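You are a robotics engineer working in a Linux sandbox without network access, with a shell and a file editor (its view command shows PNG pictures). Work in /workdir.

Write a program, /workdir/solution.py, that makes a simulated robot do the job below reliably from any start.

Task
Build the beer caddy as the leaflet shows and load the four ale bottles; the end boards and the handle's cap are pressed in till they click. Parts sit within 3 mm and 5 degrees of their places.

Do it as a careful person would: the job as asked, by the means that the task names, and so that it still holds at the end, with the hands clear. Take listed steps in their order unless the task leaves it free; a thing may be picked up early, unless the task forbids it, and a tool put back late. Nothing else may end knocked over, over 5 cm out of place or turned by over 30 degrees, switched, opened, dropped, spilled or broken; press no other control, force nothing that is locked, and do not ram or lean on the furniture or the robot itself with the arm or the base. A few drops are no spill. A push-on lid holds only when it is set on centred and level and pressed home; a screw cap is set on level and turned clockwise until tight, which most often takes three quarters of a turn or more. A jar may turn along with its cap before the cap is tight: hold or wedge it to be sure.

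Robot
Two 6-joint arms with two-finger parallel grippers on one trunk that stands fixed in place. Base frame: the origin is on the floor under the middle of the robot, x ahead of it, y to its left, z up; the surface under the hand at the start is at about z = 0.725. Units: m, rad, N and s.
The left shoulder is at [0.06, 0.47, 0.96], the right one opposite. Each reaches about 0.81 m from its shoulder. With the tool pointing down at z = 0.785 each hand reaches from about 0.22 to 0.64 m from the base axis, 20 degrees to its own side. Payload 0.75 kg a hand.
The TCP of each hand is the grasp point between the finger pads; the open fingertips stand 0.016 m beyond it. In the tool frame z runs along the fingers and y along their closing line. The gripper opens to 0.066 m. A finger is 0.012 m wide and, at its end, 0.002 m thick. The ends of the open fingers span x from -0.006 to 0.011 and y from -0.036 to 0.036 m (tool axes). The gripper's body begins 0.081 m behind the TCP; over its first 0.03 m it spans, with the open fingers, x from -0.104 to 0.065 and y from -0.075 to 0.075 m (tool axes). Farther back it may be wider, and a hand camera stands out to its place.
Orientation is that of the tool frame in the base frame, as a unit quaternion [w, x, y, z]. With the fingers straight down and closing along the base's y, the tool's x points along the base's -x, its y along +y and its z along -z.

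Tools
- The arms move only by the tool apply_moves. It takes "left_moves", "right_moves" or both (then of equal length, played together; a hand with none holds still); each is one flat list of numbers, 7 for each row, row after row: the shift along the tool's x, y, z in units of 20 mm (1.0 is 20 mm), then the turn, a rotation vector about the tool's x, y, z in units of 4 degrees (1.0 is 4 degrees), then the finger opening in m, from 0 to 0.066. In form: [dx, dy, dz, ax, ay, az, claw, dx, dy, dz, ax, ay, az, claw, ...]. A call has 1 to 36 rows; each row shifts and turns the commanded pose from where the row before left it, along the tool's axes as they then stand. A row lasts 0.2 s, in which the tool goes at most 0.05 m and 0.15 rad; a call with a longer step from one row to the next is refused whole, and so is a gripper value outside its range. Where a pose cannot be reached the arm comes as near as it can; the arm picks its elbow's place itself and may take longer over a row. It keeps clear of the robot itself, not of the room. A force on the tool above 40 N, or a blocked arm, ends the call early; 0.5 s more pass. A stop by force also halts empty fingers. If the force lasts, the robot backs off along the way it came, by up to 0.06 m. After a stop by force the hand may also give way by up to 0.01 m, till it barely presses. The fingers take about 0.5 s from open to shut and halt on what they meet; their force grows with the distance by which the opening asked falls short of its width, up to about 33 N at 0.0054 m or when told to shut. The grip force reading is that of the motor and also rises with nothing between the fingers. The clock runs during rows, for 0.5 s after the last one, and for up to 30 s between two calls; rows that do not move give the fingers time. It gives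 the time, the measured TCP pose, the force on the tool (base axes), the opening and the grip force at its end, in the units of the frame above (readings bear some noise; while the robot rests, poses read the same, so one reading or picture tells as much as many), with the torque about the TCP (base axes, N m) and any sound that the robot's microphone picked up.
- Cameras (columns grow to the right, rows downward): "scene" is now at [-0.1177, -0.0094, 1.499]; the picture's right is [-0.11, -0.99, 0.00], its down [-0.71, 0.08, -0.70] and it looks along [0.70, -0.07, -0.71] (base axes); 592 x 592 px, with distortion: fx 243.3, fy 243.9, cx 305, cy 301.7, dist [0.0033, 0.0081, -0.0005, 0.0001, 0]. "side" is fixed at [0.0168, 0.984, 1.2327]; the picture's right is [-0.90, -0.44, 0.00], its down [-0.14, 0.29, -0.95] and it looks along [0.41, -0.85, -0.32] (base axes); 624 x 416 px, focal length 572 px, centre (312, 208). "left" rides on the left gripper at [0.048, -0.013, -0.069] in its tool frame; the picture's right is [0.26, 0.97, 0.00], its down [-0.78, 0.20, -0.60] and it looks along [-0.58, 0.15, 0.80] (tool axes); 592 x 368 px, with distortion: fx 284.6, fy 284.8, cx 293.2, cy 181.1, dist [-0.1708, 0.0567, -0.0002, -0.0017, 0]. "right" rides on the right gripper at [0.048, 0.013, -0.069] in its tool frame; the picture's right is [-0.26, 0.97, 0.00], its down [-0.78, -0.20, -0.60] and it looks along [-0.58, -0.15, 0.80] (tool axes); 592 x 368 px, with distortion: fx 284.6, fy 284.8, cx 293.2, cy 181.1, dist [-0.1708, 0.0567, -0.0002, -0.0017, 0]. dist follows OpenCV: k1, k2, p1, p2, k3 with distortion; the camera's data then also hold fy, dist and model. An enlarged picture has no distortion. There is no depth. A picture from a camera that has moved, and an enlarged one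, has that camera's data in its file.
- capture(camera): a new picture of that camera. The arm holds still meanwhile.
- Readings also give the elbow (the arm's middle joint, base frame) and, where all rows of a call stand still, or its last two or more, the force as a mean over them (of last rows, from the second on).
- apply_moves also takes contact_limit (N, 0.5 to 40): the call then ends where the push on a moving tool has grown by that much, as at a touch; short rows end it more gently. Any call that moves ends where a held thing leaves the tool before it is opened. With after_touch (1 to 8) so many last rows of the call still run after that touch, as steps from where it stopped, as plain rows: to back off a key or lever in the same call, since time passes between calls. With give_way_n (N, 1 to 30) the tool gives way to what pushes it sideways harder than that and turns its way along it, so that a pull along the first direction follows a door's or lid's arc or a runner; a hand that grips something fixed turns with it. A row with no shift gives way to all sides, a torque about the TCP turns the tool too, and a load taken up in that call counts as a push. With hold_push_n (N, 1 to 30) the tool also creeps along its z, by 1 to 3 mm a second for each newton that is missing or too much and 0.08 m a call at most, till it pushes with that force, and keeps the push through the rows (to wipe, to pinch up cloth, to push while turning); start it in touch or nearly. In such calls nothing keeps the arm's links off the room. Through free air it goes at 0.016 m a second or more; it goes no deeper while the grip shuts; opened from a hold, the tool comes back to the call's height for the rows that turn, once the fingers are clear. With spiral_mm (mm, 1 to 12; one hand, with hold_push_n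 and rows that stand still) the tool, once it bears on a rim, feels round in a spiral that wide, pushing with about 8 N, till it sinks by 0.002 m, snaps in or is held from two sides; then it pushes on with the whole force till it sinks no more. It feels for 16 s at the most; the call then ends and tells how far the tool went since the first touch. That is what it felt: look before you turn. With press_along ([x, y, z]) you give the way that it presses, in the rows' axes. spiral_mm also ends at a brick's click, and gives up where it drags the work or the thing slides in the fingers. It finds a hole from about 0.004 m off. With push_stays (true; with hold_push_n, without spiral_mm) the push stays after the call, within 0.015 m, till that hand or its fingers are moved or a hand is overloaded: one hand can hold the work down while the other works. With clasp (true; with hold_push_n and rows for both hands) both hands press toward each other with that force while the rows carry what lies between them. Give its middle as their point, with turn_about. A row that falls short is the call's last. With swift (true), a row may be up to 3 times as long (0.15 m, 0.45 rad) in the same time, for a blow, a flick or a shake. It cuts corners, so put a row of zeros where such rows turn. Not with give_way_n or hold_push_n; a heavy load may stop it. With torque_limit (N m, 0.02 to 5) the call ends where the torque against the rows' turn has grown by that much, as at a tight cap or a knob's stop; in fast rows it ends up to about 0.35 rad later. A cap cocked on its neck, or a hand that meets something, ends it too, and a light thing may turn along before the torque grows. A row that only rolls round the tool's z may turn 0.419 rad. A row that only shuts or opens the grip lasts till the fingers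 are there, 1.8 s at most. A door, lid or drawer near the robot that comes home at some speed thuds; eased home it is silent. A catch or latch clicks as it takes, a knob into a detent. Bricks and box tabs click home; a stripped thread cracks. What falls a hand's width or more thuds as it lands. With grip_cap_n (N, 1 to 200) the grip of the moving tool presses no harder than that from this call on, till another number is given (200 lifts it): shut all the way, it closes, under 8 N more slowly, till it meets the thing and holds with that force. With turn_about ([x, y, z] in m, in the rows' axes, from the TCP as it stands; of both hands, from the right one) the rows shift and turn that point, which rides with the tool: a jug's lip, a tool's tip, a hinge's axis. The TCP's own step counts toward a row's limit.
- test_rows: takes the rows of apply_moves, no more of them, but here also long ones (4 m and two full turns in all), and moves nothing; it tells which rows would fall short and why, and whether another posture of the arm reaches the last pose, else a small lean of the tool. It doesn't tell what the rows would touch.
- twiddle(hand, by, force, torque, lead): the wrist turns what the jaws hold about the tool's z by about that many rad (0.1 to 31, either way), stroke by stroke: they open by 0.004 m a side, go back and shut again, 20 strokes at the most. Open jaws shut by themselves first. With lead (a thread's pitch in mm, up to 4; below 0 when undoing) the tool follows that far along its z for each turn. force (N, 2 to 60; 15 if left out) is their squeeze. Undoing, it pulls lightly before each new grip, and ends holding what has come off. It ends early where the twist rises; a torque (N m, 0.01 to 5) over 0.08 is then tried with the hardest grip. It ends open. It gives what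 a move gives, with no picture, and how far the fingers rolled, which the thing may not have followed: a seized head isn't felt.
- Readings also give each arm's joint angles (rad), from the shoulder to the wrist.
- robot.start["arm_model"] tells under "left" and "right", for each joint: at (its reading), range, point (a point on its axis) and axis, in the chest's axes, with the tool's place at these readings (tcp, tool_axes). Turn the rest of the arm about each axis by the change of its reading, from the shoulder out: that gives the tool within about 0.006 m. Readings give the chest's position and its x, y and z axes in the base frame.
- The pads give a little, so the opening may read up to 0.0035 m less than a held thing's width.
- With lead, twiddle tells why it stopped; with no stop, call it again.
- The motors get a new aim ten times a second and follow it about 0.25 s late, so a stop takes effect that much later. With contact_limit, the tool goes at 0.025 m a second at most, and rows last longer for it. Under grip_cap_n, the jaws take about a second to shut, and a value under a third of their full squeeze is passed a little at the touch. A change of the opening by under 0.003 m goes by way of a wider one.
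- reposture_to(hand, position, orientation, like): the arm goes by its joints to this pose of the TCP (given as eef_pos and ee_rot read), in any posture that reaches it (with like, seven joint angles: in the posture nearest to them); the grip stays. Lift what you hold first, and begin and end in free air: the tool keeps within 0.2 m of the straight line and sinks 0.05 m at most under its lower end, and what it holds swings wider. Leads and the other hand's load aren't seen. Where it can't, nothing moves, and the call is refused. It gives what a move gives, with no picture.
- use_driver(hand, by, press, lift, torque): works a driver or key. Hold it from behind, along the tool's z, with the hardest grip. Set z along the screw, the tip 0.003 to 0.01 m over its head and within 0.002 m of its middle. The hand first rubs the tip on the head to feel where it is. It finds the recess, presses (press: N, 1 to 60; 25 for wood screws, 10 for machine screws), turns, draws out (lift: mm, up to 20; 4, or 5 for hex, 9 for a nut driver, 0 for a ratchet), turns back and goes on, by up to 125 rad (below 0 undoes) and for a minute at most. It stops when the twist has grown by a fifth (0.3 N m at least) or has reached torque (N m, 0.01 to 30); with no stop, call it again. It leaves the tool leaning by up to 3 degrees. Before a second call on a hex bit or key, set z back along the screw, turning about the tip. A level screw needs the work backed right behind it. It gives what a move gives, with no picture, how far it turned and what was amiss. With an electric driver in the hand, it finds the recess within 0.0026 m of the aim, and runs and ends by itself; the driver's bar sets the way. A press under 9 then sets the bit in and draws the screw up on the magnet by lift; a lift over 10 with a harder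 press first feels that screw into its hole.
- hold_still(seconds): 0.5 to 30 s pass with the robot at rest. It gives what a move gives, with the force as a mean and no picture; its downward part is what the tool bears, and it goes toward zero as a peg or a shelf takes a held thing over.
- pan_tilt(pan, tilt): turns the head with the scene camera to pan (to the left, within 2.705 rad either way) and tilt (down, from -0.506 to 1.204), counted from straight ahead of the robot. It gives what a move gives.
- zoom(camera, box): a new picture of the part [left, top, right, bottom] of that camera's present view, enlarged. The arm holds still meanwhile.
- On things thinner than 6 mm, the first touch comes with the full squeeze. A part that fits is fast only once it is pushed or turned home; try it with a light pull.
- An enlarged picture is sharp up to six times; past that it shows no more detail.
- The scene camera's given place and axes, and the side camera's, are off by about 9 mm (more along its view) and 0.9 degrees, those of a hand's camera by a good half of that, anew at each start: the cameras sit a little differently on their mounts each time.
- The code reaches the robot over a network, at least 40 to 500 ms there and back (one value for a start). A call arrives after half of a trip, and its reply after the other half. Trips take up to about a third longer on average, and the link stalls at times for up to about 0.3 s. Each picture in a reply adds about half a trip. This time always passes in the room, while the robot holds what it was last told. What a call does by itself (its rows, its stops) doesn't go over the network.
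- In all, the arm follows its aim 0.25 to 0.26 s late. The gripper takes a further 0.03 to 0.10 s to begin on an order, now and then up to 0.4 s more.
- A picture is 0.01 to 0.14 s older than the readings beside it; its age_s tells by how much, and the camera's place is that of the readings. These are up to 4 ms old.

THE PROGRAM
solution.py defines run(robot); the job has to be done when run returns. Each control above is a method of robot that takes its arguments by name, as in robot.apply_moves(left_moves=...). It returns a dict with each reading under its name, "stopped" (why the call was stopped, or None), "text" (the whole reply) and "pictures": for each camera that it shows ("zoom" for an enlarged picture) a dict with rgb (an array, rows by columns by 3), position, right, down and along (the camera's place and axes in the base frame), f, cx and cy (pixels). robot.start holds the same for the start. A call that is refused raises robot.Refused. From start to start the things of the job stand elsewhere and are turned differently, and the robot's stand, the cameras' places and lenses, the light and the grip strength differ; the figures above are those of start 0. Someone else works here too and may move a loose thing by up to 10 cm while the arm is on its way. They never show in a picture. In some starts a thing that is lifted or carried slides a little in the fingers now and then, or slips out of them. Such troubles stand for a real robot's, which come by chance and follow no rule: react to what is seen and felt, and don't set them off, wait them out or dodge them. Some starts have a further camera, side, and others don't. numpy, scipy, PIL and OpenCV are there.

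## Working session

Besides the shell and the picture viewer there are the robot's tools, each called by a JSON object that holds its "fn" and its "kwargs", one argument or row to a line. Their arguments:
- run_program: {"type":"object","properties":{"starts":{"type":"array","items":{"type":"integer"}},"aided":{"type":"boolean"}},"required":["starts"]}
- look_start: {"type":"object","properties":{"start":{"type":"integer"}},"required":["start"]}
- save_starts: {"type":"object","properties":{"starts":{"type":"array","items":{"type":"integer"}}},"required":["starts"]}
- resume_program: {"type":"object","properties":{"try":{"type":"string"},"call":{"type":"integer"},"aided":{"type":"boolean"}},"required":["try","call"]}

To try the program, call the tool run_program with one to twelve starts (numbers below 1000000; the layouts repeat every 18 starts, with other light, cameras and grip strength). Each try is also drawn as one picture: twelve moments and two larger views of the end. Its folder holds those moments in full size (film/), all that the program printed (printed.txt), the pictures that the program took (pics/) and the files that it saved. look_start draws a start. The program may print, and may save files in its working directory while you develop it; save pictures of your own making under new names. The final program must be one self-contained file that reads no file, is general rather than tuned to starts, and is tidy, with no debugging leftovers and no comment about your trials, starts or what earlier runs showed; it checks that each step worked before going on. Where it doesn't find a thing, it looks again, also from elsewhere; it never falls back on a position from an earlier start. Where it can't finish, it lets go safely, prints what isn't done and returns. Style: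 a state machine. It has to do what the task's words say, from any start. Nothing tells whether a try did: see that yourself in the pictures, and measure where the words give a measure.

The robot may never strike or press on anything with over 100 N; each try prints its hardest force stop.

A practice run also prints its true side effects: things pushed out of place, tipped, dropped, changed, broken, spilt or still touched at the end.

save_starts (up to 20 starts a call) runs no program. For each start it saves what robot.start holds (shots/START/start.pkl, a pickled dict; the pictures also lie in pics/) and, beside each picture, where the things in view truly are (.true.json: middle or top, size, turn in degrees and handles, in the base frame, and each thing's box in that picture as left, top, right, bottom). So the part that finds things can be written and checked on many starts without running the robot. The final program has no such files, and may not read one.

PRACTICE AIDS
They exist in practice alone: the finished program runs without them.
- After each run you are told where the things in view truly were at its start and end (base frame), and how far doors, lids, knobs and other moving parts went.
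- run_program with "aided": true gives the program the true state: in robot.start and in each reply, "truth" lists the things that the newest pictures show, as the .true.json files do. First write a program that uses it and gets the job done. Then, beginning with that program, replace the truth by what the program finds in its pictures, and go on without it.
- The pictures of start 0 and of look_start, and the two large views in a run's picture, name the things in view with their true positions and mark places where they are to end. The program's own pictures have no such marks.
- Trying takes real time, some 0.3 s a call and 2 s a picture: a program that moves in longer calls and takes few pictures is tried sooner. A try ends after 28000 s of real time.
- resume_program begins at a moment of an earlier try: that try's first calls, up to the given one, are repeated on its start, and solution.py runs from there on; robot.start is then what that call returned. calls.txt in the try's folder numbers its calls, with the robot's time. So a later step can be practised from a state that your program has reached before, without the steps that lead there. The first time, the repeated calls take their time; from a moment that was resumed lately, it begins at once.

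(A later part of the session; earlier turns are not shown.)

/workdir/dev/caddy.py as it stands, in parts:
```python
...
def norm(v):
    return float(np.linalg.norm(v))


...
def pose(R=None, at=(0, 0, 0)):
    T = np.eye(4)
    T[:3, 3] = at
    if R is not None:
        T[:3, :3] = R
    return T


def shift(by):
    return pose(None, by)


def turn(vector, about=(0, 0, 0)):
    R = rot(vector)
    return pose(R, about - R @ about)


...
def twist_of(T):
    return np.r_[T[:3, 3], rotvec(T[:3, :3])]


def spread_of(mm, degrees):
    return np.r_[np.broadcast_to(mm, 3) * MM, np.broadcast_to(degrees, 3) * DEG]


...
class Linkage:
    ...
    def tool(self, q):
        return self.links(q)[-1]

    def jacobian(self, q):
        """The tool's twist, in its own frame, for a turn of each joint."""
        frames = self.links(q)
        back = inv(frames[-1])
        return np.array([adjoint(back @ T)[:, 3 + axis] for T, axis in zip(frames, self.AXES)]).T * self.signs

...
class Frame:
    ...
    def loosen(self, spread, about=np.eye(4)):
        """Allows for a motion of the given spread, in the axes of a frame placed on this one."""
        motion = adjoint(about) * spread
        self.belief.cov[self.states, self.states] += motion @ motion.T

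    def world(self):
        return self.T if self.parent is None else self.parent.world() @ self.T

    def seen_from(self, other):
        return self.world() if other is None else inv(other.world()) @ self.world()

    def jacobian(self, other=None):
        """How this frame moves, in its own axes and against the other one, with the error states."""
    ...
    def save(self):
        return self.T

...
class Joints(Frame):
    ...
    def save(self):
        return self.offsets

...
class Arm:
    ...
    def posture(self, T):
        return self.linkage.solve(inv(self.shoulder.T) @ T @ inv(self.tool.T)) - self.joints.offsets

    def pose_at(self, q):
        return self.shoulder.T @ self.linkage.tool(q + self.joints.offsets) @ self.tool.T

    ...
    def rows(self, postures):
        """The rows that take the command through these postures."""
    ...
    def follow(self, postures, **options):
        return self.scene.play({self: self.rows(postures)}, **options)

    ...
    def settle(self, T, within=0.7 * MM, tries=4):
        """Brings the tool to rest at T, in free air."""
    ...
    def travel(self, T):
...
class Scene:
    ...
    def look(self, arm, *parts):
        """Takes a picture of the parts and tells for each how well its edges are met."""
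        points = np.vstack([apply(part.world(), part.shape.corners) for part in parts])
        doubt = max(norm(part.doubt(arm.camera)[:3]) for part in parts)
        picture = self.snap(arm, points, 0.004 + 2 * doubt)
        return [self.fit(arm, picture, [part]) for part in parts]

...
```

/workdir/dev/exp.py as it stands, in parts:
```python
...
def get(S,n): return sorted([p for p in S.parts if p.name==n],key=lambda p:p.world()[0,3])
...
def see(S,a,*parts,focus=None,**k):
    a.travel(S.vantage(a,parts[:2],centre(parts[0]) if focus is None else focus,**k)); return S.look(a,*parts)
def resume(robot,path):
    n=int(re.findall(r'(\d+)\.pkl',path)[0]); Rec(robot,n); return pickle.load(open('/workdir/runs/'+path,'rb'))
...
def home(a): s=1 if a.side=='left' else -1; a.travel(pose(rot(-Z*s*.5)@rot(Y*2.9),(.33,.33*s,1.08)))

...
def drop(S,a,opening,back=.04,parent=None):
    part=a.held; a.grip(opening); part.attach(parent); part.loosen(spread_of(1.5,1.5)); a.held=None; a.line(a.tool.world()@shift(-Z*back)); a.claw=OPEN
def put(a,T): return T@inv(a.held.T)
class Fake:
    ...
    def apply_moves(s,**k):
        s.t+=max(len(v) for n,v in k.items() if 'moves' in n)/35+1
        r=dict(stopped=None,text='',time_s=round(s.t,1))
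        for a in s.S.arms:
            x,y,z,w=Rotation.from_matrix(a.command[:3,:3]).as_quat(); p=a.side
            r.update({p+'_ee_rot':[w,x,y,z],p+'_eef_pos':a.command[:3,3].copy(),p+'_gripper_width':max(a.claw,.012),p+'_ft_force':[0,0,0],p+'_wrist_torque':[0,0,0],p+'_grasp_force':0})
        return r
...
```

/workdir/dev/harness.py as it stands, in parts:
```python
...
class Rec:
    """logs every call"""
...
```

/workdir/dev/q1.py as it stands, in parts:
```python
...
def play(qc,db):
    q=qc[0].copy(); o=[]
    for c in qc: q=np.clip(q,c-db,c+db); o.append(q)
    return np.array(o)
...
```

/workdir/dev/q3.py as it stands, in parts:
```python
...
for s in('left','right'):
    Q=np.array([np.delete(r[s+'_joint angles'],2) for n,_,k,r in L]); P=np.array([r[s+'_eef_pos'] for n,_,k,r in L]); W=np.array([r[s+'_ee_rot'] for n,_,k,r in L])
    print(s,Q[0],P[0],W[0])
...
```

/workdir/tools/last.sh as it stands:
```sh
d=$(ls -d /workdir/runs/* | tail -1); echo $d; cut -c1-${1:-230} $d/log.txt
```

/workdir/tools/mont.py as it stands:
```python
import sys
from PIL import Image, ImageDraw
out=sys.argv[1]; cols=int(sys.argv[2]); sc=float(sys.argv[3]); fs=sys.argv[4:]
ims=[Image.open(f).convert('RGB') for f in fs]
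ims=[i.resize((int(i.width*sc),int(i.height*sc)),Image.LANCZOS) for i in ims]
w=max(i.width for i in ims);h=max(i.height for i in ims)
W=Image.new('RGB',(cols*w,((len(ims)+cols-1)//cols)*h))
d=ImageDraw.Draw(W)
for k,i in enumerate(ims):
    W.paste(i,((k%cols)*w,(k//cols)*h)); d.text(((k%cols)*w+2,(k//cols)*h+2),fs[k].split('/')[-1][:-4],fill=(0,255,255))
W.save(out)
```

```bash
cd /workdir && sh tools/last.sh 200 | head -70
```

```text
/workdir/runs/018_start0
{'give_way_n': 30} 1 cmd-read [ -2.64  -1.96  -2.36 -10.36   4.04   7.59]
   0   0   0   0  -3  -3  -3  -3  -3  -3  -3  -3  -3  -3  -5  -5  -5  -5  -5  -5  -5  -5  -5  -5  -5  -5  -5  -5  -5  -5  -5
   0   0   0   0   0   0   0   0   0  -2  -2  -2  -2  -2  -2  -2  -2  -2  -2  -2  -2  -2  -2  -2  -2  -2  -4  -4  -4  -4  -4
   0   0   0   0   0   0   0   0   0   2   2   2   2   2   2   2   2   2   2   2   2   2   2   2   2   2   2   2   2   2   2
   0  -5  -5  -5  11  11  11  11  11  11  11  11  11  11  11  11  11  11  13  13  13  11  11  11  11  11  13  13  13  13  13
   0   5   5   5  12  12  12  12  12  12  12  21  21  21  21  21  21  21  30  30  30  30  30  30  30  30  39  39  39  39  39
   0   4   4   4  -7  -7  -7  -7  -7  -7  -7  -7  -7  -7  -7  -7  -7  -7  -9  -9  -9  -9  -9  -9  -9  -9  -9  -9  -9  -9  -9
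   0  -9  -9 -10 -22 -23 -23 -24 -24 -25 -25 -37 -37 -37 -37 -37 -37 -38 -54 -54 -54 -54 -54 -54 -54 -55 -69 -68 -68 -68 -68
   0  -7  -7  -7  -2  -2  -3  -3  -4  -4  -5  -1  -2  -2  -2  -3  -3  -3  -4  -4  -4  -5  -5  -5  -6  -6  -5  -6  -6  -7  -7
   0  -5  -5  -5 -13 -13 -13 -13 -13 -13 -13 -21 -20 -20 -19 -19 -19 -20 -28 -27 -26 -26 -26 -26 -25 -26 -37 -36 -35 -35 -35
   0   8  17  26  35  44  53  62  71  80  89  98 107 116 125 134 143 152 160 169 178 187 196 206 215 224 233 242 251 260 269
{'contact_limit': 40} 1 cmd-read [  2.36   2.04  -4.36 -12.36  -0.96  16.59]
   0   0   0   0   0   0   0   0   0   0   0   0   0   0  -1  -1  -1  -1  -1  -1  -1  -1  -1  -1  -1  -1  -1  -1  -1   0   0
   0   0   0   0   0   0   0   0   0   0   0   0   0   0   0   0   0   0   0   0   0   0  -2  -2  -2  -2  -2  -2  -2  -2  -2
   0   0   0   0   0   0   0   0   0   0   0   0   0   0   0   0   0   0   0   0   0   0   0   0   0   0  -2  -2  -2  -2  -2
   0   0   0   0   0   0   0  -3  -3   7   9   9   9   9   9   7   7   7   4   4   4   4   4   4   4  -2  -2  -2  -2   5   5
   0   4   4   4   4   4   4   9   9  12  12  12  12  12  17  17  17  17  23  24  24  24  24  24  24  30  30  30  30  35  35
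   0   7   7   9   9   9   9   9   9   4   4   2   2   2   2   2   2   2   2   2   2   2   2   2   2   4   4   4   4   4   4
   0  -5  -7  -7  -7  -8  -8 -18 -18 -22 -22 -22 -23 -23 -29 -28 -28 -28 -38 -41 -41 -41 -40 -40 -41 -49 -48 -48 -48 -57 -57
   0   0   1   1   1   1   1  -3  -3  11  11  11  10  10   9   6   5   5   4   5   5   4   4   4   4  -7  -7  -6  -6   7   7
   0  -3  -2  -2  -3  -3  -3 -10 -11 -12 -12 -12 -12 -12 -18 -17 -17 -17 -21 -23 -22 -21 -21 -21 -21 -27 -26 -26 -26 -27 -27
   0   9  18  27  36  45  54  63  72  81  91 101 110 118 128 136 145 155 164 173 181 190 199 208 217 226 235 244 253 262 271
{'swift': True} 1 cmd-read [  2.36   4.04  -2.36 -10.36  -0.96  12.59]
   0   0   0   0   0   0   0   0   0   0   0   0   0   0   0   0   0   0   0   0   0   0   0   0   0   0   0   0   0   0   0
   0   0   0   0   0   0   0   0   0   0   0   0   0   0   0   0   0   0   0   0   0   0   0   0   0   0   0   0   0   0   0
   0   0   2   2   2   2   2   2   2   2   2   2   2   2   2   2   2   2   2   2   2   2   2   0   0   0   0   0   0   0   0
   0  -1   7   2   0   0   0   0   0  11   6   4   4   4   4   4   4   4   4   4   2   0   0   0   0   0   0   0   0   0   0
   0   0  10   8   5   5   5   5   5  17  12  17  17  17  17  17  17  17  17  17  33  35  35  35  35  35  33  33  33  36  38
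   0   0   0   0   0   0   0   2   2   0   0   0   0   0   0   0   0   0   0   0   0   0   0   0   0   0   0   0   0   3   5
   0   0 -18 -14 -10 -10 -10 -11 -11 -31 -24 -33 -33 -33 -33 -33 -33 -32 -32 -32 -60 -59 -58 -57 -57 -56 -56 -56 -56 -61 -62
   0  -3   8   2   2   2   2   2   3  14   7   6   6   6   6   6   6   5   5   5   2   0   0   1   1   1   1   1   1   2   2
   0   0 -13 -10  -8  -8  -9 -10 -10 -21 -18 -23 -22 -22 -22 -22 -22 -21 -21 -22 -37 -36 -34 -33 -32 -32 -32 -32 -32 -34 -34
   0   9  18  27  36  45  54  63  72  81  90  99 108 117 126 135 144 153 162 171 180 189 198 207 216 225 234 243 252 261 270
{'torque_limit': 5} 1 cmd-read [  2.36   4.04  -2.36 -14.36  -1.96   7.59]
   0   0   0   0   0   0   0   0   0   0   0   0   0   0   0   0   0   0   0   0   0   0   0   0   0   0   0   0   0   0   0
   0   0   0   0   0   0   0   0   0   0   0   0   0   0   0   0   0   0   0   0   0   0   0   0   0   0   0   0   0   0   0
   0   0   0   0   0   0   0   0   0   0   0   0   0   0   0   0   0   0   0   0   0   0   0   0   0   0   0  -2  -2  -2   0
   0  -4  -4  -5  -5   3   5   5   5   5   5   2   2   0  -4  -4  -4  -4  -4  -4  -4  -4  -4  -7  -7  -7  -7  -7  -7  -7  -7
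   0   2   2   2   2  14  14  16  16  16  16  21  21  19  21  21  23  23  23  23  23  21  21  32  33  33  33  33  33  33  33
   0   0   0   0   0  -2  -2  -2  -2  -2  -2  -2  -2  -2  -2  -2  -2  -2  -2  -2  -2  -2  -2  -2  -2  -2  -2  -2  -2  -2  -2
   0  -3  -4  -4  -5 -25 -24 -23 -23 -23 -23 -34 -33 -31 -33 -34 -34 -34 -34 -34 -34 -34 -35 -54 -54 -54 -53 -53 -53 -52 -52
   0  -4  -4  -8  -7   7   7   7   7   7   6   1   1  -1  -4  -4  -4  -4  -2  -2  -3  -3  -3  -9  -8  -8  -8  -8  -8  -8  -6
   0  -2  -2  -1  -1 -12 -11 -11 -11 -10 -10 -15 -14 -13 -13 -13 -13 -13 -13 -13 -13 -14 -15 -29 -29 -28 -28 -27 -27 -27 -28
   0   9  18  27  36  45  54  64  73  82  91  99 108 117 126 135 144 153 164 172 181 190 199 208 217 227 236 245 254 263 274
{} 4 cmd-read [ 2.36  4.04 -2.36 -9.36 -6.96  9.59]
   0   0   0   0   0   0   0   0   0   0   0   0   0   0   0   0   0   0   0   0   0   0   0   0   0   0   0   0   0   0   0
   0   0   0   0   0   0   0   0   0   0   0   0   0   0   0   0   0   0   0   0   0   0   0   0   0   0   0   0   0   0   0
   0  -2  -2  -2   0   0   0   0   0  -2  -2  -2  -2  -2  -2  -2  -2  -2  -2  -2  -3  -3  -3  -2  -2  -2  -2  -2  -2  -2  -2
   0   0   0   0   0   0   0   7   7   5   5   5   5   3   3   3   3   3   3   3   1   1   1   1   1   1   1   1   5   5   5
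   0   0   0   2   2   2   2  12  12  17  17  17  17  17  17  17  14  14  28  28  28  28  28  28  28  28  28  24  33  33  33
   0   0   0   0   0   0   0   0   0   0   0   0   0   0   0   0   0   0  -1  -1  -1   0   0   0   0   0   0   0  -1  -1  -1
   0   0   0  -2  -2  -2  -3 -21 -21 -32 -30 -29 -28 -28 -28 -28 -24 -25 -48 -46 -45 -45 -45 -45 -46 -46 -47 -43 -57 -57 -57
   0   0   0   1   2   2   3  16  16  11  11  11  10   8   9   8   6   6   5   5   4   4   4   4   5   5   5   5  10  10   9
   0   0   0  -1  -1  -2  -2  -8  -8 -14 -12 -11 -10  -9  -9  -9  -7  -8 -19 -17 -16 -16 -17 -17 -17 -17 -18 -17 -25 -25 -25
   0  15  30  44  60  74  89 104 119 134 149 164 179 194 209 224 239 254 268 283 298 313 328 343 358 373 388 403 418 433 448
```

```bash
cd /workdir && cat > solution.py <<'E'
import sys; sys.path.insert(0,'/workdir/dev')
from exp import *
def run(robot):
    S=resume(robot,'014_start0/state_61.pkl'); L,R=S.arms
    L.settle(shift(Z*.05)@L.tool.world(),tries=2); R.travel(pose(rot(Z*.8)@rot(Y*2.9),(.30,-.18,1.0))); R.settle(R.tool.world(),0,2)
    np.set_printoptions(precision=1); rs=np.random.default_rng(0)
    q0={a:a.q.copy() for a in S.arms}
    db=np.array([3,13,-10,4,5,6])*1e-3; dc=np.array([3,13,10,4,5,6])*1e-3; alt=lambda a,b,n:np.linspace(a,b,n)*(-1)**np.arange(n)
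    sh=np.array([0,7,0,0,0,0])*1e-3
    P={'A':(np.outer(np.r_[alt(3.6,1,12),0,0],db),{}),
       'A+':(np.outer(np.r_[alt(2.5,.8,10),0,0],dc),{}),
       'B':(np.outer([-2,-2,-2,1,1,1],dc),{}),
       'Bsh':(np.outer([-2,-2,-2,1,1,1,1,1],dc)+np.outer([0,0,0,-1,0,-1,0,0],sh),{}),
       'C':(np.outer(np.r_[alt(2.5,.8,10),0,0],dc),dict(give_way_n=30)),
       'E':(np.outer(np.r_[alt(1.3,1.3,12),0,0],dc),{}),
       }
    for name,(pat,opt) in P.items():
        E={a:[] for a in S.arms}
        for i in range(8):
            g={a:q0[a]+rs.normal(0,.003,6) for a in S.arms}
            if opt:
                for a in S.arms: a.follow(g[a]+pat,**opt)
            else: S.play({a:a.rows(g[a]+pat) for a in S.arms},**opt)
            for a in S.arms: E[a].append(np.r_[a.q-g[a],twist_of(inv(a.linkage.tool(g[a]))@a.linkage.tool(a.q))]*1e3)
        for a in S.arms: print(name,a.side,'mean',np.mean(E[a],0),'std',np.std(E[a],0),Rec.cur.t)
E
```

```text
(no output)
```

{"fn": "resume_program", "kwargs": {
  "try": "014_start0",
  "call": 61
}}

```text
start 0: the program ran to its end; ended at 338 s after 61 calls; force stops 0; side effects: caddy end is still touched; picture: runs/019_start0/film.png
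truly, at the start (base frame, m): caddy base middle [0.505, -0.047, 0.736], turned -89.0 degrees; caddy slat middle [0.455, 0.195, 0.753], turned -89.0 degrees; caddy slat middle [0.5, 0.195, 0.753], turned -89.0 degrees; caddy handle middle [0.401, 0.188, 0.751], turned 1.0 degrees; ale bottle middle [0.435, -0.204, 0.828], turned -90.0 degrees; ale bottle middle [0.455, -0.314, 0.828], turned -164.0 degrees; ale bottle middle [0.539, -0.2, 0.828], turned -94.0 degrees; ale bottle middle [0.582, -0.294, 0.828], turned -174.0 degrees; caddy end board middle [0.547, 0.196, 0.837], turned 1.0 degrees; caddy end board middle [0.597, 0.196, 0.837], turned 1.0 degrees; handle end cap middle [0.367, -0.261, 0.734], turned 41.0 degrees; mill hopper middle [0.44, -0.425, 0.752], turned -90.0 degrees; mill spindle middle [0.565, -0.43, 0.791], turned -90.0 degrees; spindle rest middle [0.565, -0.43, 0.733], turned -90.0 degrees; parts rack middle [0.495, 0.195, 0.745], turned -89.0 degrees; mill drawer middle [0.428, -0.52, 0.746], turned -90.0 degrees
truly, at the end (base frame, m): caddy base middle [0.412, -0.027, 0.736], turned -90.0 degrees; caddy slat middle [0.455, 0.195, 0.753], turned -89.0 degrees; caddy slat middle [0.5, 0.195, 0.753], turned -89.0 degrees; caddy handle middle [0.401, 0.188, 0.751], turned 1.0 degrees; ale bottle middle [0.435, -0.204, 0.828], turned -90.0 degrees; ale bottle middle [0.455, -0.314, 0.828], turned -164.0 degrees; ale bottle middle [0.539, -0.2, 0.828], turned -94.0 degrees; ale bottle middle [0.582, -0.294, 0.828], turned -174.0 degrees; caddy end board middle [0.414, 0.056, 0.893], turned 91.0 degrees; caddy end board middle [0.597, 0.196, 0.837], turned 1.0 degrees; handle end cap middle [0.367, -0.261, 0.734], turned 41.0 degrees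; parts rack middle [0.495, 0.195, 0.745], turned -89.0 degrees; leaflet middle [0.726, -0.018, 0.83], turned -88.0 degrees; mill hopper middle [0.44, -0.425, 0.752], turned -90.0 degrees; whole butter stick middle [0.39, 0.4, 0.747], turned -90.0 degrees; mill spindle middle [0.565, -0.43, 0.791], turned -90.0 degrees
```

```bash
cd /workdir && sh tools/last.sh 200 | head -70
```

```text
/workdir/runs/019_start0
A left mean [ 0.5 -0.2  2.  -3.9 -0.2  7.6  0.1  0.3  0.2 -1.1 -2.4 -4.1] std [1.3 3.2 4.4 2.3 2.1 3.  0.8 0.7 1.  2.  1.9 1.5] 202.0
A right mean [-0.4  0.2  2.9  1.2 -7.  -1.4 -0.4  0.2  0.9 -1.6 -3.7 -0.8] std [1.3 1.3 2.  1.9 2.4 1.9 0.5 0.7 0.4 1.9 2.6 1.3] 202.0
A+ left mean [-0.   0.3  3.1 -3.4 -0.7  7.9  0.5  0.6  0.7 -1.9 -1.3 -4.1] std [1.9 3.1 4.  2.8 3.6 4.4 2.  0.8 1.3 3.3 3.3 3.7] 226.8
A+ right mean [-0.1 -3.8  3.8  0.3 -4.1  1.4  0.3  0.  -0.4 -0.8 -4.   1.6] std [2.  2.7 2.3 2.2 2.3 2.3 0.7 0.6 0.9 1.7 1.5 1.3] 226.8
B left mean [ -1.1  -2.5   5.2  -2.3   4.2  12.    0.2   2.4   0.2  -7.   -0.2 -10. ] std [1.6 3.9 7.  3.3 3.6 4.4 0.8 0.9 0.6 2.2 1.4 1.7] 242.0
B right mean [ 0.6 -0.8 10.3  3.9 -3.1  3.8  2.9  1.   2.4 -3.3  6.8  4. ] std [2.5 2.2 4.1 2.  2.6 5.2 0.9 0.9 0.4 1.7 1.3 3.9] 242.0
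Bsh left mean [  0.9  -1.7   6.8  -0.9   5.3  15.3   1.8   2.3   0.3  -8.2   2.3 -11.1] std [0.7 1.6 2.4 1.7 1.7 2.2 0.5 0.5 0.5 1.2 1.3 2.2] 260.5
Bsh right mean [ 0.2  1.3  8.3  4.5 -2.2  5.   2.5  1.   2.7 -3.5  7.8  5.8] std [1.2 3.  4.6 1.6 2.5 2.2 1.1 0.5 1.1 1.4 3.3 2.9] 260.5
C left mean [ 0.7  1.3  3.6 -2.3 -2.5  8.   1.4  0.1  1.  -0.5  0.1 -3.4] std [2.  1.4 1.6 1.3 2.3 1.6 0.6 0.9 0.9 2.3 1.3 2. ] 310.1
C right mean [ 0.6 -2.8  2.5  2.  -3.   2.   0.2  0.6 -0.4 -2.3 -3.1  2.2] std [1.7 0.9 0.9 1.  3.2 2.1 0.6 0.7 0.3 1.2 2.9 1.8] 310.1
E left mean [-1.4  0.6 -2.2 -2.5 -1.5  5.5 -1.4 -0.2  0.2  1.3 -3.1 -6.1] std [1.7 2.8 4.3 2.4 4.  4.  1.4 0.8 0.9 3.6 2.  2.7] 338.1
E right mean [-1.1 -2.1  1.   0.3 -5.  -0.5 -0.8 -0.3 -0.5 -0.7 -5.9  0.8] std [1.9 2.1 1.8 2.3 3.8 2.4 0.4 0.6 0.7 1.6 3.8 1.5] 338.1
```

```bash
cd /workdir && cat > solution.py <<'E'
import sys; sys.path.insert(0,'/workdir/dev')
from exp import *
def run(robot):
    S=resume(robot,'014_start0/state_61.pkl'); L,R=S.arms
    for a,j in ((R,4),(L,4)):
        a0=np.delete(S.reply[a.side+'_joint angles'],2); out=[]
        for i in range(0,25):
            q=a0+np.eye(6)[j]*i*1e-3; T=a.root@a.linkage.tool(q); x,y,z,w=Rotation.from_matrix(T[:3,:3]).as_quat(); t0=time.time()
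            try: r=S.robot.reposture_to(hand=a.side,position=T[:3,3].tolist(),orientation=[w,x,y,z],like=np.insert(q,2,0).tolist())
            except robot.Refused as e: print('refused',e); break
            if i<1: print(r['text'][-400:],time.time()-t0)
            out.append(np.r_[np.delete(r[a.side+'_joint angles'],2)*1e3,np.array(r[a.side+'_eef_pos'])*1e4,Rec.cur.t*10])
        if out:
            out=np.array(out); print('cmd-read',a0*1e3-out[0,:6])
            for row in (out-out[0]).T: print(''.join('%4d'%round(x) for x in row))
E
```

```text
(no output)
```

{"fn": "resume_program", "kwargs": {
  "try": "014_start0",
  "call": 61
}}

```text
start 0: the program ran to its end; ended at 199 s after 50 calls; force stops 0; side effects: caddy end is still touched; picture: runs/020_start0/film.png
truly, at the start (base frame, m): caddy base middle [0.505, -0.047, 0.736], turned -89.0 degrees; caddy slat middle [0.455, 0.195, 0.753], turned -89.0 degrees; caddy slat middle [0.5, 0.195, 0.753], turned -89.0 degrees; caddy handle middle [0.401, 0.188, 0.751], turned 1.0 degrees; ale bottle middle [0.435, -0.204, 0.828], turned -90.0 degrees; ale bottle middle [0.455, -0.314, 0.828], turned -164.0 degrees; ale bottle middle [0.539, -0.2, 0.828], turned -94.0 degrees; ale bottle middle [0.582, -0.294, 0.828], turned -174.0 degrees; caddy end board middle [0.547, 0.196, 0.837], turned 1.0 degrees; caddy end board middle [0.597, 0.196, 0.837], turned 1.0 degrees; handle end cap middle [0.367, -0.261, 0.734], turned 41.0 degrees; mill hopper middle [0.44, -0.425, 0.752], turned -90.0 degrees; mill spindle middle [0.565, -0.43, 0.791], turned -90.0 degrees; spindle rest middle [0.565, -0.43, 0.733], turned -90.0 degrees; parts rack middle [0.495, 0.195, 0.745], turned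 -89.0 degrees; mill drawer middle [0.428, -0.52, 0.746], turned -90.0 degrees
truly, at the end (base frame, m): caddy base middle [0.412, -0.024, 0.736], turned -89.0 degrees; caddy slat middle [0.455, 0.195, 0.753], turned -89.0 degrees; caddy slat middle [0.5, 0.195, 0.753], turned -89.0 degrees; caddy handle middle [0.401, 0.188, 0.751], turned 1.0 degrees; ale bottle middle [0.435, -0.204, 0.828], turned -90.0 degrees; ale bottle middle [0.455, -0.314, 0.828], turned -164.0 degrees; ale bottle middle [0.539, -0.2, 0.828], turned -94.0 degrees; ale bottle middle [0.582, -0.294, 0.828], turned -174.0 degrees; caddy end board middle [0.409, 0.058, 0.846], turned 91.0 degrees; caddy end board middle [0.597, 0.196, 0.837], turned 1.0 degrees; handle end cap middle [0.367, -0.261, 0.734], turned 41.0 degrees; parts rack middle [0.495, 0.195, 0.745], turned -89.0 degrees; leaflet middle [0.726, -0.018, 0.83], turned -88.0 degrees; whole butter stick middle [0.39, 0.4, 0.747], turned -90.0 degrees; mill hopper middle [0.44, -0.425, 0.752], turned -90.0 degrees; butter board middle [0.39, 0.445, 0.728], turned -90.0 degrees
```

```bash
cd /workdir && sh tools/last.sh 400 | head -70
```

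```text
/workdir/runs/020_start0
ot: [0.026, -0.506, 0.816, 0.279]
right_ft_force: [0.5, -0.4, -0.7]
right_wrist_torque: [0.0, -0.01, -0.01]
right_gripper_width: 0.0661
right_grasp_force: 0.2
right_joint angles: [0.714, 0.789, 0.0, 1.194, 0.627, 1.093, -0.674]
right_elbow: [0.2529, -0.303, 1.129]
chest position: [-0.0, -0.0001, 0.9598]
chest axes: [[1.0, 0.0, 0.0], [0.0, 1.0, 0.0], [0.0, 0.0, 1.0]]
head pan, tilt: [-0.105, 0.796] 2.263908863067627
cmd-read [ 0. -9. -2.  3.  0.  0.]
   0   0   0   0   0   0   0   0   0   0   0   0   0   0   0   0   0   0   0   0   0   0   0   0   0
   0   2   2   2   2   2   2   2   2   2   2   2   3   3   3   3   3   3   3   3   3   3   3   3   3
   0   0   0   2   3   5   5   9  10  10  10  10  10  10  10  10  10  10  10  10  10  10  10  10  10
   0   0   0   0   0   0   0   0   0   0   0   0   0   0   0   0   0   0   0   1   1   1   1   1   1
   0   0   0   0   0   0   0  -2  -2   5   5   5   7   7   7   8   8   8  10  14  14  14  17  17  17
   0   0   0   0   0   0   0   0   0  -1  -1  -1  -1  -1  -1  -1  -1  -1  -1  -1  -1  -1  -1  -1  -1
   0  -2  -2  -3 -12 -15 -15 -19 -21 -32 -33 -35 -36 -36 -37 -41 -42 -43 -46 -54 -55 -55 -59 -59 -59
   0  -1  -3  -4  -9 -12 -12 -19 -20 -25 -26 -27 -28 -28 -29 -27 -28 -28 -33 -35 -36 -36 -39 -40 -40
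   0  -4  -2  -5 -18 -23 -24 -32 -35 -36 -37 -38 -39 -40 -41 -43 -44 -45 -45 -45 -46 -46 -47 -47 -48
   0  10  18  28  36  46  54  63  72  81  90  99 108 117 126 135 146 155 164 174 183 192 202 211 220
rot: [0.011, -0.506, 0.816, 0.279]
right_ft_force: [-0.7, -0.3, 1.1]
right_wrist_torque: [0.01, 0.01, 0.0]
right_gripper_width: 0.0661
right_grasp_force: 0.1
right_joint angles: [0.714, 0.792, 0.0, 1.204, 0.628, 1.11, -0.675]
right_elbow: [0.2531, -0.3031, 1.1282]
chest position: [-0.0, -0.0001, 0.9598]
chest axes: [[1.0, 0.0, 0.0], [0.0, 1.0, 0.0], [0.0, 0.0, 1.0]]
head pan, tilt: [-0.105, 0.796] 2.551480293273926
cmd-read [ 0. -9. -3. -2.  0. -5.]
   0   0   0   0   2   2   2   2   2   2   2   2   4   4   4   4   4   4   4   4   4   4   4   4   4
   0   0   2   2   2   2   2   2   2   2   2   2   2   3   3   3   3   3   3   3   3   3   3   3   3
   0   0   2   2   2   2   2   2   2   2   2   4   4   4   2   2   2   2   2   2   2   4   4   4   4
   0   0   0   0   0   0   0   0   0   0   0   0   4   4   4   4   4   4   4   4   4   4   4   9   7
   0  -2  -3  -3   0   0   0   0   0   0   0   0   7   9   9   9   9   9   9   9   9   9   9  18  18
   0   0   0   2   2   2   0   0   0   0   0   0   0   0   0   0   0   0   0   0   0   0   2   0   0
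   0  -1   1   1  -3  -4  -7  -8  -9  -9 -12 -13 -21 -22 -22 -22 -23 -23 -23 -23 -23 -22 -22 -29 -29
   0  -2  -1  -2   2   2   4   4   4   3   2   2  15  17  17  17  17  17  17  17  17  16  16  33  33
   0  -5  -8  -9 -11 -12 -13 -14 -16 -17 -18 -20 -24 -25 -26 -26 -27 -27 -28 -28 -29 -32 -33 -36 -36
   0   9  18  27  36  45  55  64  73  81  90 100 109 118 127 135 144 153 163 171 180 189 198 207 216
```

```bash
cd /workdir && cat >> dev/exp.py <<'E'
K=np.array([45,270,227,25,70,10.])
def torques(a,q,force,at,moment=np.zeros(3)):
    T=a.pose_at(q); R=T[:3,:3]
    return a.linkage.jacobian(q+a.joints.offsets).T@np.r_[R.T@force,R.T@(moment+np.cross(at-T[:3,3],force))]
def bear(a,T,force,at,n=8,shake=1.3,**k):
    q=a.posture(T); goal=q+torques(a,q,np.array(force,float),at)/K; a0=a.aim()
    sh=np.minimum(1,np.arange(1,n+3)/(n*.6))
    return a.follow(a0+np.outer(sh,goal-a0)+np.outer(np.r_[(-1)**np.arange(n),0,0]*shake,a.STICTION),**k)
def rel(S,a,part,on,seat,tag=''):
    M=np.array(S.reply[a.side+'_wrist_torque'])
    print(tag,Rec.cur.n,'rel',twist_of(inv(seat)@part.seen_from(on))*1e3,'F',a.force,'M',M,'d',(a.aim()-a.q)*1e3,'tau',-torques(a,a.q,a.force,a.tool.world()[:3,3],M))
E
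cat > solution.py <<'E'
import sys; sys.path.insert(0,'/workdir/dev')
from exp import *
def run(robot):
    S=resume(robot,'014_start0/state_61.pkl'); L,R=S.arms; b=L.held; base=get(S,'base')[0]
    np.set_printoptions(precision=1)
    seat=min([pose(rot(Z*np.pi*k),(0,.082*s,.0083)) for k in(0,1) for s in(1,-1)],key=lambda T:norm(twist_of(inv(T)@b.seen_from(base))))
    def go(y,z,lean,F,tag,**k):
        W=base.world()@seat; T=W@shift((0,y*MM,z*MM))@turn(-X*lean*DEG); bear(L,put(L,T),W[:3,:3]@F,T[:3,3],**k); rel(S,L,b,base,seat,tag)
    S.look(R,base,b)
    L.settle(put(L,base.world()@seat@shift((0,-.002,.020))@turn(-X*6*DEG))); rel(S,L,b,base,seat,'hover'); S.look(R,base,b); rel(S,L,b,base,seat,'seen')
    go(-2,13.7,6,[0,0,0],'down'); go(-2,13.7,6,[0,0,-2],'touch')
    go(1,13,6,[0,.5,-2],'slide'); go(1,13,6,[0,1.2,-2],'slide'); go(1,13,6,[0,2,-2],'slide'); S.look(R,base,b); rel(S,L,b,base,seat,'seen')
    go(0,11,3,[0,1,-2],'up'); go(0,9,0,[0,.5,-2],'up'); go(0,5,0,[0,0,-3],'in'); S.look(R,base,b); rel(S,L,b,base,seat,'seen')
    save(S)
E
```

```text
(no output)
```

{"fn": "resume_program", "kwargs": {
  "try": "014_start0",
  "call": 61
}}

```text
start 0: the program ran to its end; ended at 193 s after 16 calls; force stops 0; side effects: caddy end is still touched; picture: runs/021_start0/film.png
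truly, at the start (base frame, m): caddy base middle [0.505, -0.047, 0.736], turned -89.0 degrees; caddy slat middle [0.455, 0.195, 0.753], turned -89.0 degrees; caddy slat middle [0.5, 0.195, 0.753], turned -89.0 degrees; caddy handle middle [0.401, 0.188, 0.751], turned 1.0 degrees; ale bottle middle [0.435, -0.204, 0.828], turned -90.0 degrees; ale bottle middle [0.455, -0.314, 0.828], turned -164.0 degrees; ale bottle middle [0.539, -0.2, 0.828], turned -94.0 degrees; ale bottle middle [0.582, -0.294, 0.828], turned -174.0 degrees; caddy end board middle [0.547, 0.196, 0.837], turned 1.0 degrees; caddy end board middle [0.597, 0.196, 0.837], turned 1.0 degrees; handle end cap middle [0.367, -0.261, 0.734], turned 41.0 degrees; mill hopper middle [0.44, -0.425, 0.752], turned -90.0 degrees; mill spindle middle [0.565, -0.43, 0.791], turned -90.0 degrees; spindle rest middle [0.565, -0.43, 0.733], turned -90.0 degrees; parts rack middle [0.495, 0.195, 0.745], turned -89.0 degrees; mill drawer middle [0.428, -0.52, 0.746], turned -90.0 degrees
truly, at the end (base frame, m): caddy base middle [0.412, -0.028, 0.736], turned -90.0 degrees; caddy slat middle [0.455, 0.195, 0.753], turned -89.0 degrees; caddy slat middle [0.5, 0.195, 0.753], turned -89.0 degrees; caddy handle middle [0.401, 0.188, 0.751], turned 1.0 degrees; ale bottle middle [0.435, -0.204, 0.828], turned -90.0 degrees; ale bottle middle [0.455, -0.314, 0.828], turned -164.0 degrees; ale bottle middle [0.539, -0.2, 0.828], turned -94.0 degrees; ale bottle middle [0.582, -0.294, 0.828], turned -174.0 degrees; caddy end board middle [0.41, 0.054, 0.839], turned 90.0 degrees; caddy end board middle [0.597, 0.196, 0.837], turned 1.0 degrees; handle end cap middle [0.367, -0.261, 0.734], turned 41.0 degrees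; parts rack middle [0.495, 0.195, 0.745], turned -89.0 degrees; leaflet middle [0.726, -0.018, 0.83], turned -88.0 degrees; whole butter stick middle [0.39, 0.4, 0.747], turned -90.0 degrees; mill hopper middle [0.44, -0.425, 0.752], turned -90.0 degrees; butter board middle [0.39, 0.445, 0.728], turned -90.0 degrees
```

```bash
cd /workdir && sh tools/last.sh 400 | head -70
```

```text
/workdir/runs/021_start0
   fit 62 base n 197 share 1.0 z 1.1 moved [ 0.  -0.1  0.  -0.1  0.3 -0. ] doubt [0.1 0.1 0.1 1.3 1.  0.7]
   fit 62 board n 228 share 0.45 z 3.0 moved [-0.2  0.2  0.   0.9  0.1  1. ] doubt [0.1 0.1 0.1 1.4 0.7 1.2]
hover 66 rel [  -0.2   -2.7   21.6 -107.6   -1.4    6.7] F [ 1.2  0.1 -1.5] M [0. 0. 0.] d [ 0. -0.  0.  0. -0.  0.] tau [ 0.6 -0.8 -0.4 -0.  -0.   0. ]
   fit 67 base n 233 share 0.99 z 2.1 moved [ 0.2  0.1  0.1  0.   0.3 -0.1] doubt [0.1 0.1 0.1 1.2 1.  0.6]
   fit 67 board n 229 share 0.89 z 3.2 moved [-0.9 -0.6 -0.6 -0.5  2.8  0.9] doubt [0.5 0.5 0.4 1.7 1.3 1.6]
seen 67 rel [  -1.    -3.4   21.1 -108.2    1.7    7.5] F [ 1.2  0.1 -1.5] M [0. 0. 0.] d [ 0. -0.  0.  0. -0.  0.] tau [ 0.6 -0.8 -0.4 -0.  -0.   0. ]
down 68 rel [  0.   -0.3  16.5 -97.7   1.2  -4.5] F [ 0.6 -0.1 -1.5] M [0. 0. 0.] d [ 0.2  7.9 -3.7 -0.7  5.6  1.4] tau [ 0.2 -0.8 -0.4 -0.1  0.   0. ]
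touch 69 rel [  2.9  -2.   13.8 -97.7  -7.4   6.2] F [-0.8  1.8 -1.1] M [-0.1 -0.1  0. ] d [ 0.3  9.9 -3.5  1.7 -0.1 -2.2] tau [ 0.3 -0.5 -0.7 -0.2 -0.3 -0.1]
slide 70 rel [  2.4   1.3  13.5 -93.   -7.    2.1] F [ 0.1  3.1 -1.8] M [-0.1 -0.2 -0. ] d [  6.3  15.  -12.1   4.3   6.8   2.8] tau [ 1.1 -1.  -1.2 -0.1 -0.6 -0. ]
slide 71 rel [  2.    3.1  13.1 -89.6  -7.7   5.1] F [ 0.6  2.4 -0.3] M [ 0.1 -0.2 -0.1] d [11.8 10.2 -6.3  3.9  2.3  9.5] tau [ 1.  -0.3 -0.6  0.3 -0.5  0.1]
slide 72 rel [  1.4   5.1  13.2 -84.7  -1.1   5.1] F [0.1 2.4 0.6] M [ 0.3 -0.1 -0.1] d [14.8  9.3 -9.6 14.1  1.6  7.7] tau [ 0.7 -0.1 -0.7  0.3 -0.6  0.3]
   fit 73 base n 158 share 0.98 z 0.3 moved [-0.  -0.   0.  -0.1  0.2  0.1] doubt [0.1 0.1 0.1 1.1 0.8 0.6]
   fit 73 board n 183 share 0.56 z 6.3 moved [-0.1 -1.7  0.2 -0.9 -0.7  0.7] doubt [0.3 0.3 0.3 1.4 1.  1.3]
seen 73 rel [  1.3   3.5  13.6 -85.6  -1.6   5.8] F [0.1 2.4 0.6] M [ 0.3 -0.1 -0.1] d [14.8  9.3 -9.6 14.1  1.6  7.7] tau [ 0.7 -0.1 -0.7  0.3 -0.6  0.3]
up 74 rel [  3.3   0.6   7.  -44.8  -7.1   2.9] F [ 0.7 -0.1 -2.4] M [ 0.  -0.1 -0.1] d [  7.2   4.2 -11.6   9.6   5.3  -0.4] tau [ 0.2 -1.2 -0.7 -0.1  0.1  0.1]
up 75 rel [  5.    0.4   3.9   2.2 -12.    4.5] F [-0.4 -1.3 -2.8] M [ 0.2  0.  -0. ] d [ 1.4 -1.1 -3.1  0.8  0.7 -0.9] tau [-0.6 -1.6 -0.8 -0.3  0.1  0.2]
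in 76 rel [  4.1   0.3   2.6   4.3 -10.4  -1.1] F [ 0.6 -0.5  1.1] M [0.2 0.  0. ] d [-0.2  8.7 -4.4  4.2  7.3 -0.4] tau [ 0.1  0.5  0.4  0.2 -0.   0.1]
   fit 77 base n 185 share 0.98 z 6.2 moved [-0.3 -0.6 -0.2 -0.4  0.2  0.4] doubt [0.1 0.1 0.1 1.  0.8 0.6]
   fit 77 board n 188 share 0.73 z 6.1 moved [-1.8  1.  -1.7  1.2  3.  -1.4] doubt [0.5 0.5 0.4 1.6 1.2 1.4]
seen 77 rel [ 2.3  1.2  0.9  5.4 -7.4 -2.7] F [ 0.6 -0.5  1.1] M [0.2 0.  0. ] d [-0.2  8.7 -4.4  4.2  7.3 -0.4] tau [ 0.1  0.5  0.4  0.2 -0.   0.1]
saved state at call 77 t 192.9 cpu 1
```

```bash
cd /workdir && python3 tools/mont.py pics/m.png 2 0.6 runs/021_start0/ov/067.jpg runs/021_start0/ov/073.jpg runs/021_start0/ov/077.jpg && python3 -c "
import cv2;print(cv2.imread('runs/021_start0/ov/067.jpg').shape)"
```

```text
(746, 1184, 3)
```

View /workdir/pics/m.png

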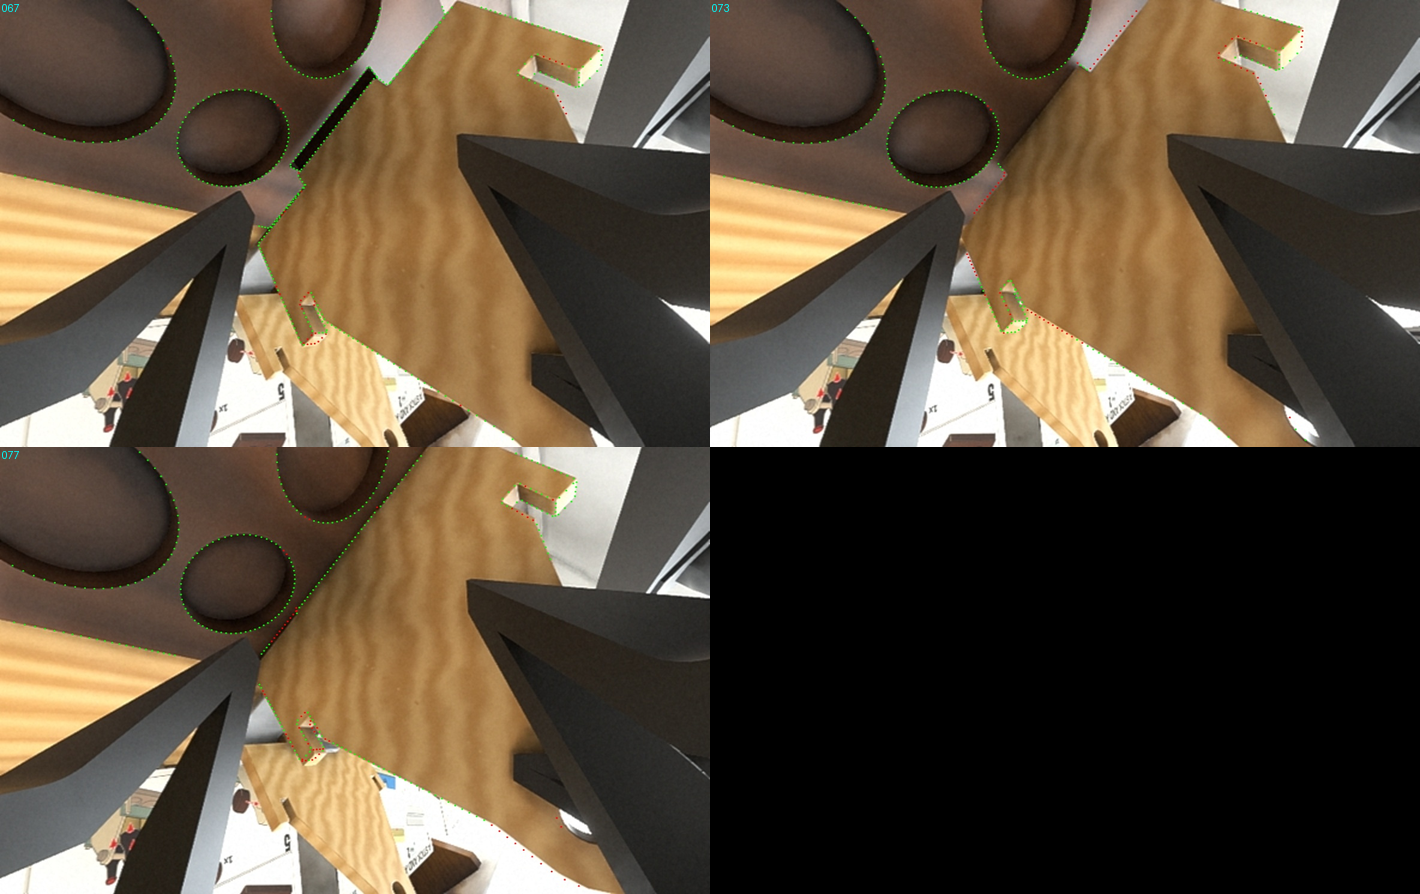

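```bash
cd /workdir && cat > solution.py <<'E'
import sys; sys.path.insert(0,'/workdir/dev')
from exp import *
def run(robot):
    S=resume(robot,'021_start0/state_77.pkl'); L,R=S.arms; b=L.held; base=get(S,'base')[0]
    np.set_printoptions(precision=1)
    seat=min([pose(rot(Z*np.pi*k),(0,.082*s,.0083)) for k in(0,1) for s in(1,-1)],key=lambda T:norm(twist_of(inv(T)@b.seen_from(base))))
    def go(y,z,lean,F,tag,**k):
        W=base.world()@seat; T=W@shift((0,y*MM,z*MM))@turn(-X*lean*DEG); bear(L,put(L,T),W[:3,:3]@F,T[:3,3],**k); rel(S,L,b,base,seat,tag)
    def chk():
        b.loosen(spread_of(.5,.5),inv(b.T)); base.loosen(spread_of((1,1,0),(0,0,.3))); S.look(R,base,b); rel(S,L,b,base,seat,'seen')
    chk()
    for f in (6,10,14,18,24):
        go(0,1,0,[0,0,-f],'press %d'%f)
        if f in(14,24): chk()
    go(0,0,0,[0,0,0],'relax'); chk()
    drop(S,L,.04,parent=base); S.look(R,base,b); rel(S,L,b,base,seat,'seen'); home(R)
    for i in range(2): see(S,L,b,base); rel(S,L,b,base,seat,'seen')
    save(S)
E
```

```text
(no output)
```

{"fn": "resume_program", "kwargs": {
  "try": "021_start0",
  "call": 77
}}

```text
start 0: the program ran to its end; ended at 226 s after 18 calls; force stops 0; side effects: none; picture: runs/022_start0/film.png
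truly, at the start (base frame, m): caddy base middle [0.505, -0.047, 0.736], turned -89.0 degrees; caddy slat middle [0.455, 0.195, 0.753], turned -89.0 degrees; caddy slat middle [0.5, 0.195, 0.753], turned -89.0 degrees; caddy handle middle [0.401, 0.188, 0.751], turned 1.0 degrees; ale bottle middle [0.435, -0.204, 0.828], turned -90.0 degrees; ale bottle middle [0.455, -0.314, 0.828], turned -164.0 degrees; ale bottle middle [0.539, -0.2, 0.828], turned -94.0 degrees; ale bottle middle [0.582, -0.294, 0.828], turned -174.0 degrees; caddy end board middle [0.547, 0.196, 0.837], turned 1.0 degrees; caddy end board middle [0.597, 0.196, 0.837], turned 1.0 degrees; handle end cap middle [0.367, -0.261, 0.734], turned 41.0 degrees; mill hopper middle [0.44, -0.425, 0.752], turned -90.0 degrees; mill spindle middle [0.565, -0.43, 0.791], turned -90.0 degrees; spindle rest middle [0.565, -0.43, 0.733], turned -90.0 degrees; parts rack middle [0.495, 0.195, 0.745], turned -89.0 degrees; mill drawer middle [0.428, -0.52, 0.746], turned -90.0 degrees
truly, at the end (base frame, m): caddy base middle [0.41, -0.026, 0.736], turned -89.0 degrees; caddy slat middle [0.455, 0.195, 0.753], turned -89.0 degrees; caddy slat middle [0.5, 0.195, 0.753], turned -89.0 degrees; caddy handle middle [0.401, 0.188, 0.751], turned 1.0 degrees; ale bottle middle [0.435, -0.204, 0.828], turned -90.0 degrees; ale bottle middle [0.455, -0.314, 0.828], turned -164.0 degrees; ale bottle middle [0.539, -0.2, 0.828], turned -94.0 degrees; ale bottle middle [0.582, -0.294, 0.828], turned -174.0 degrees; caddy end board middle [0.409, 0.056, 0.838], turned 91.0 degrees; caddy end board middle [0.597, 0.196, 0.837], turned 1.0 degrees; handle end cap middle [0.367, -0.261, 0.734], turned 41.0 degrees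; mill hopper middle [0.44, -0.425, 0.752], turned -90.0 degrees; parts rack middle [0.495, 0.195, 0.745], turned -89.0 degrees; mill spindle middle [0.565, -0.43, 0.791], turned -90.0 degrees; mill drawer middle [0.428, -0.52, 0.746], turned -90.0 degrees; spindle rest middle [0.565, -0.43, 0.733], turned -90.0 degrees
```

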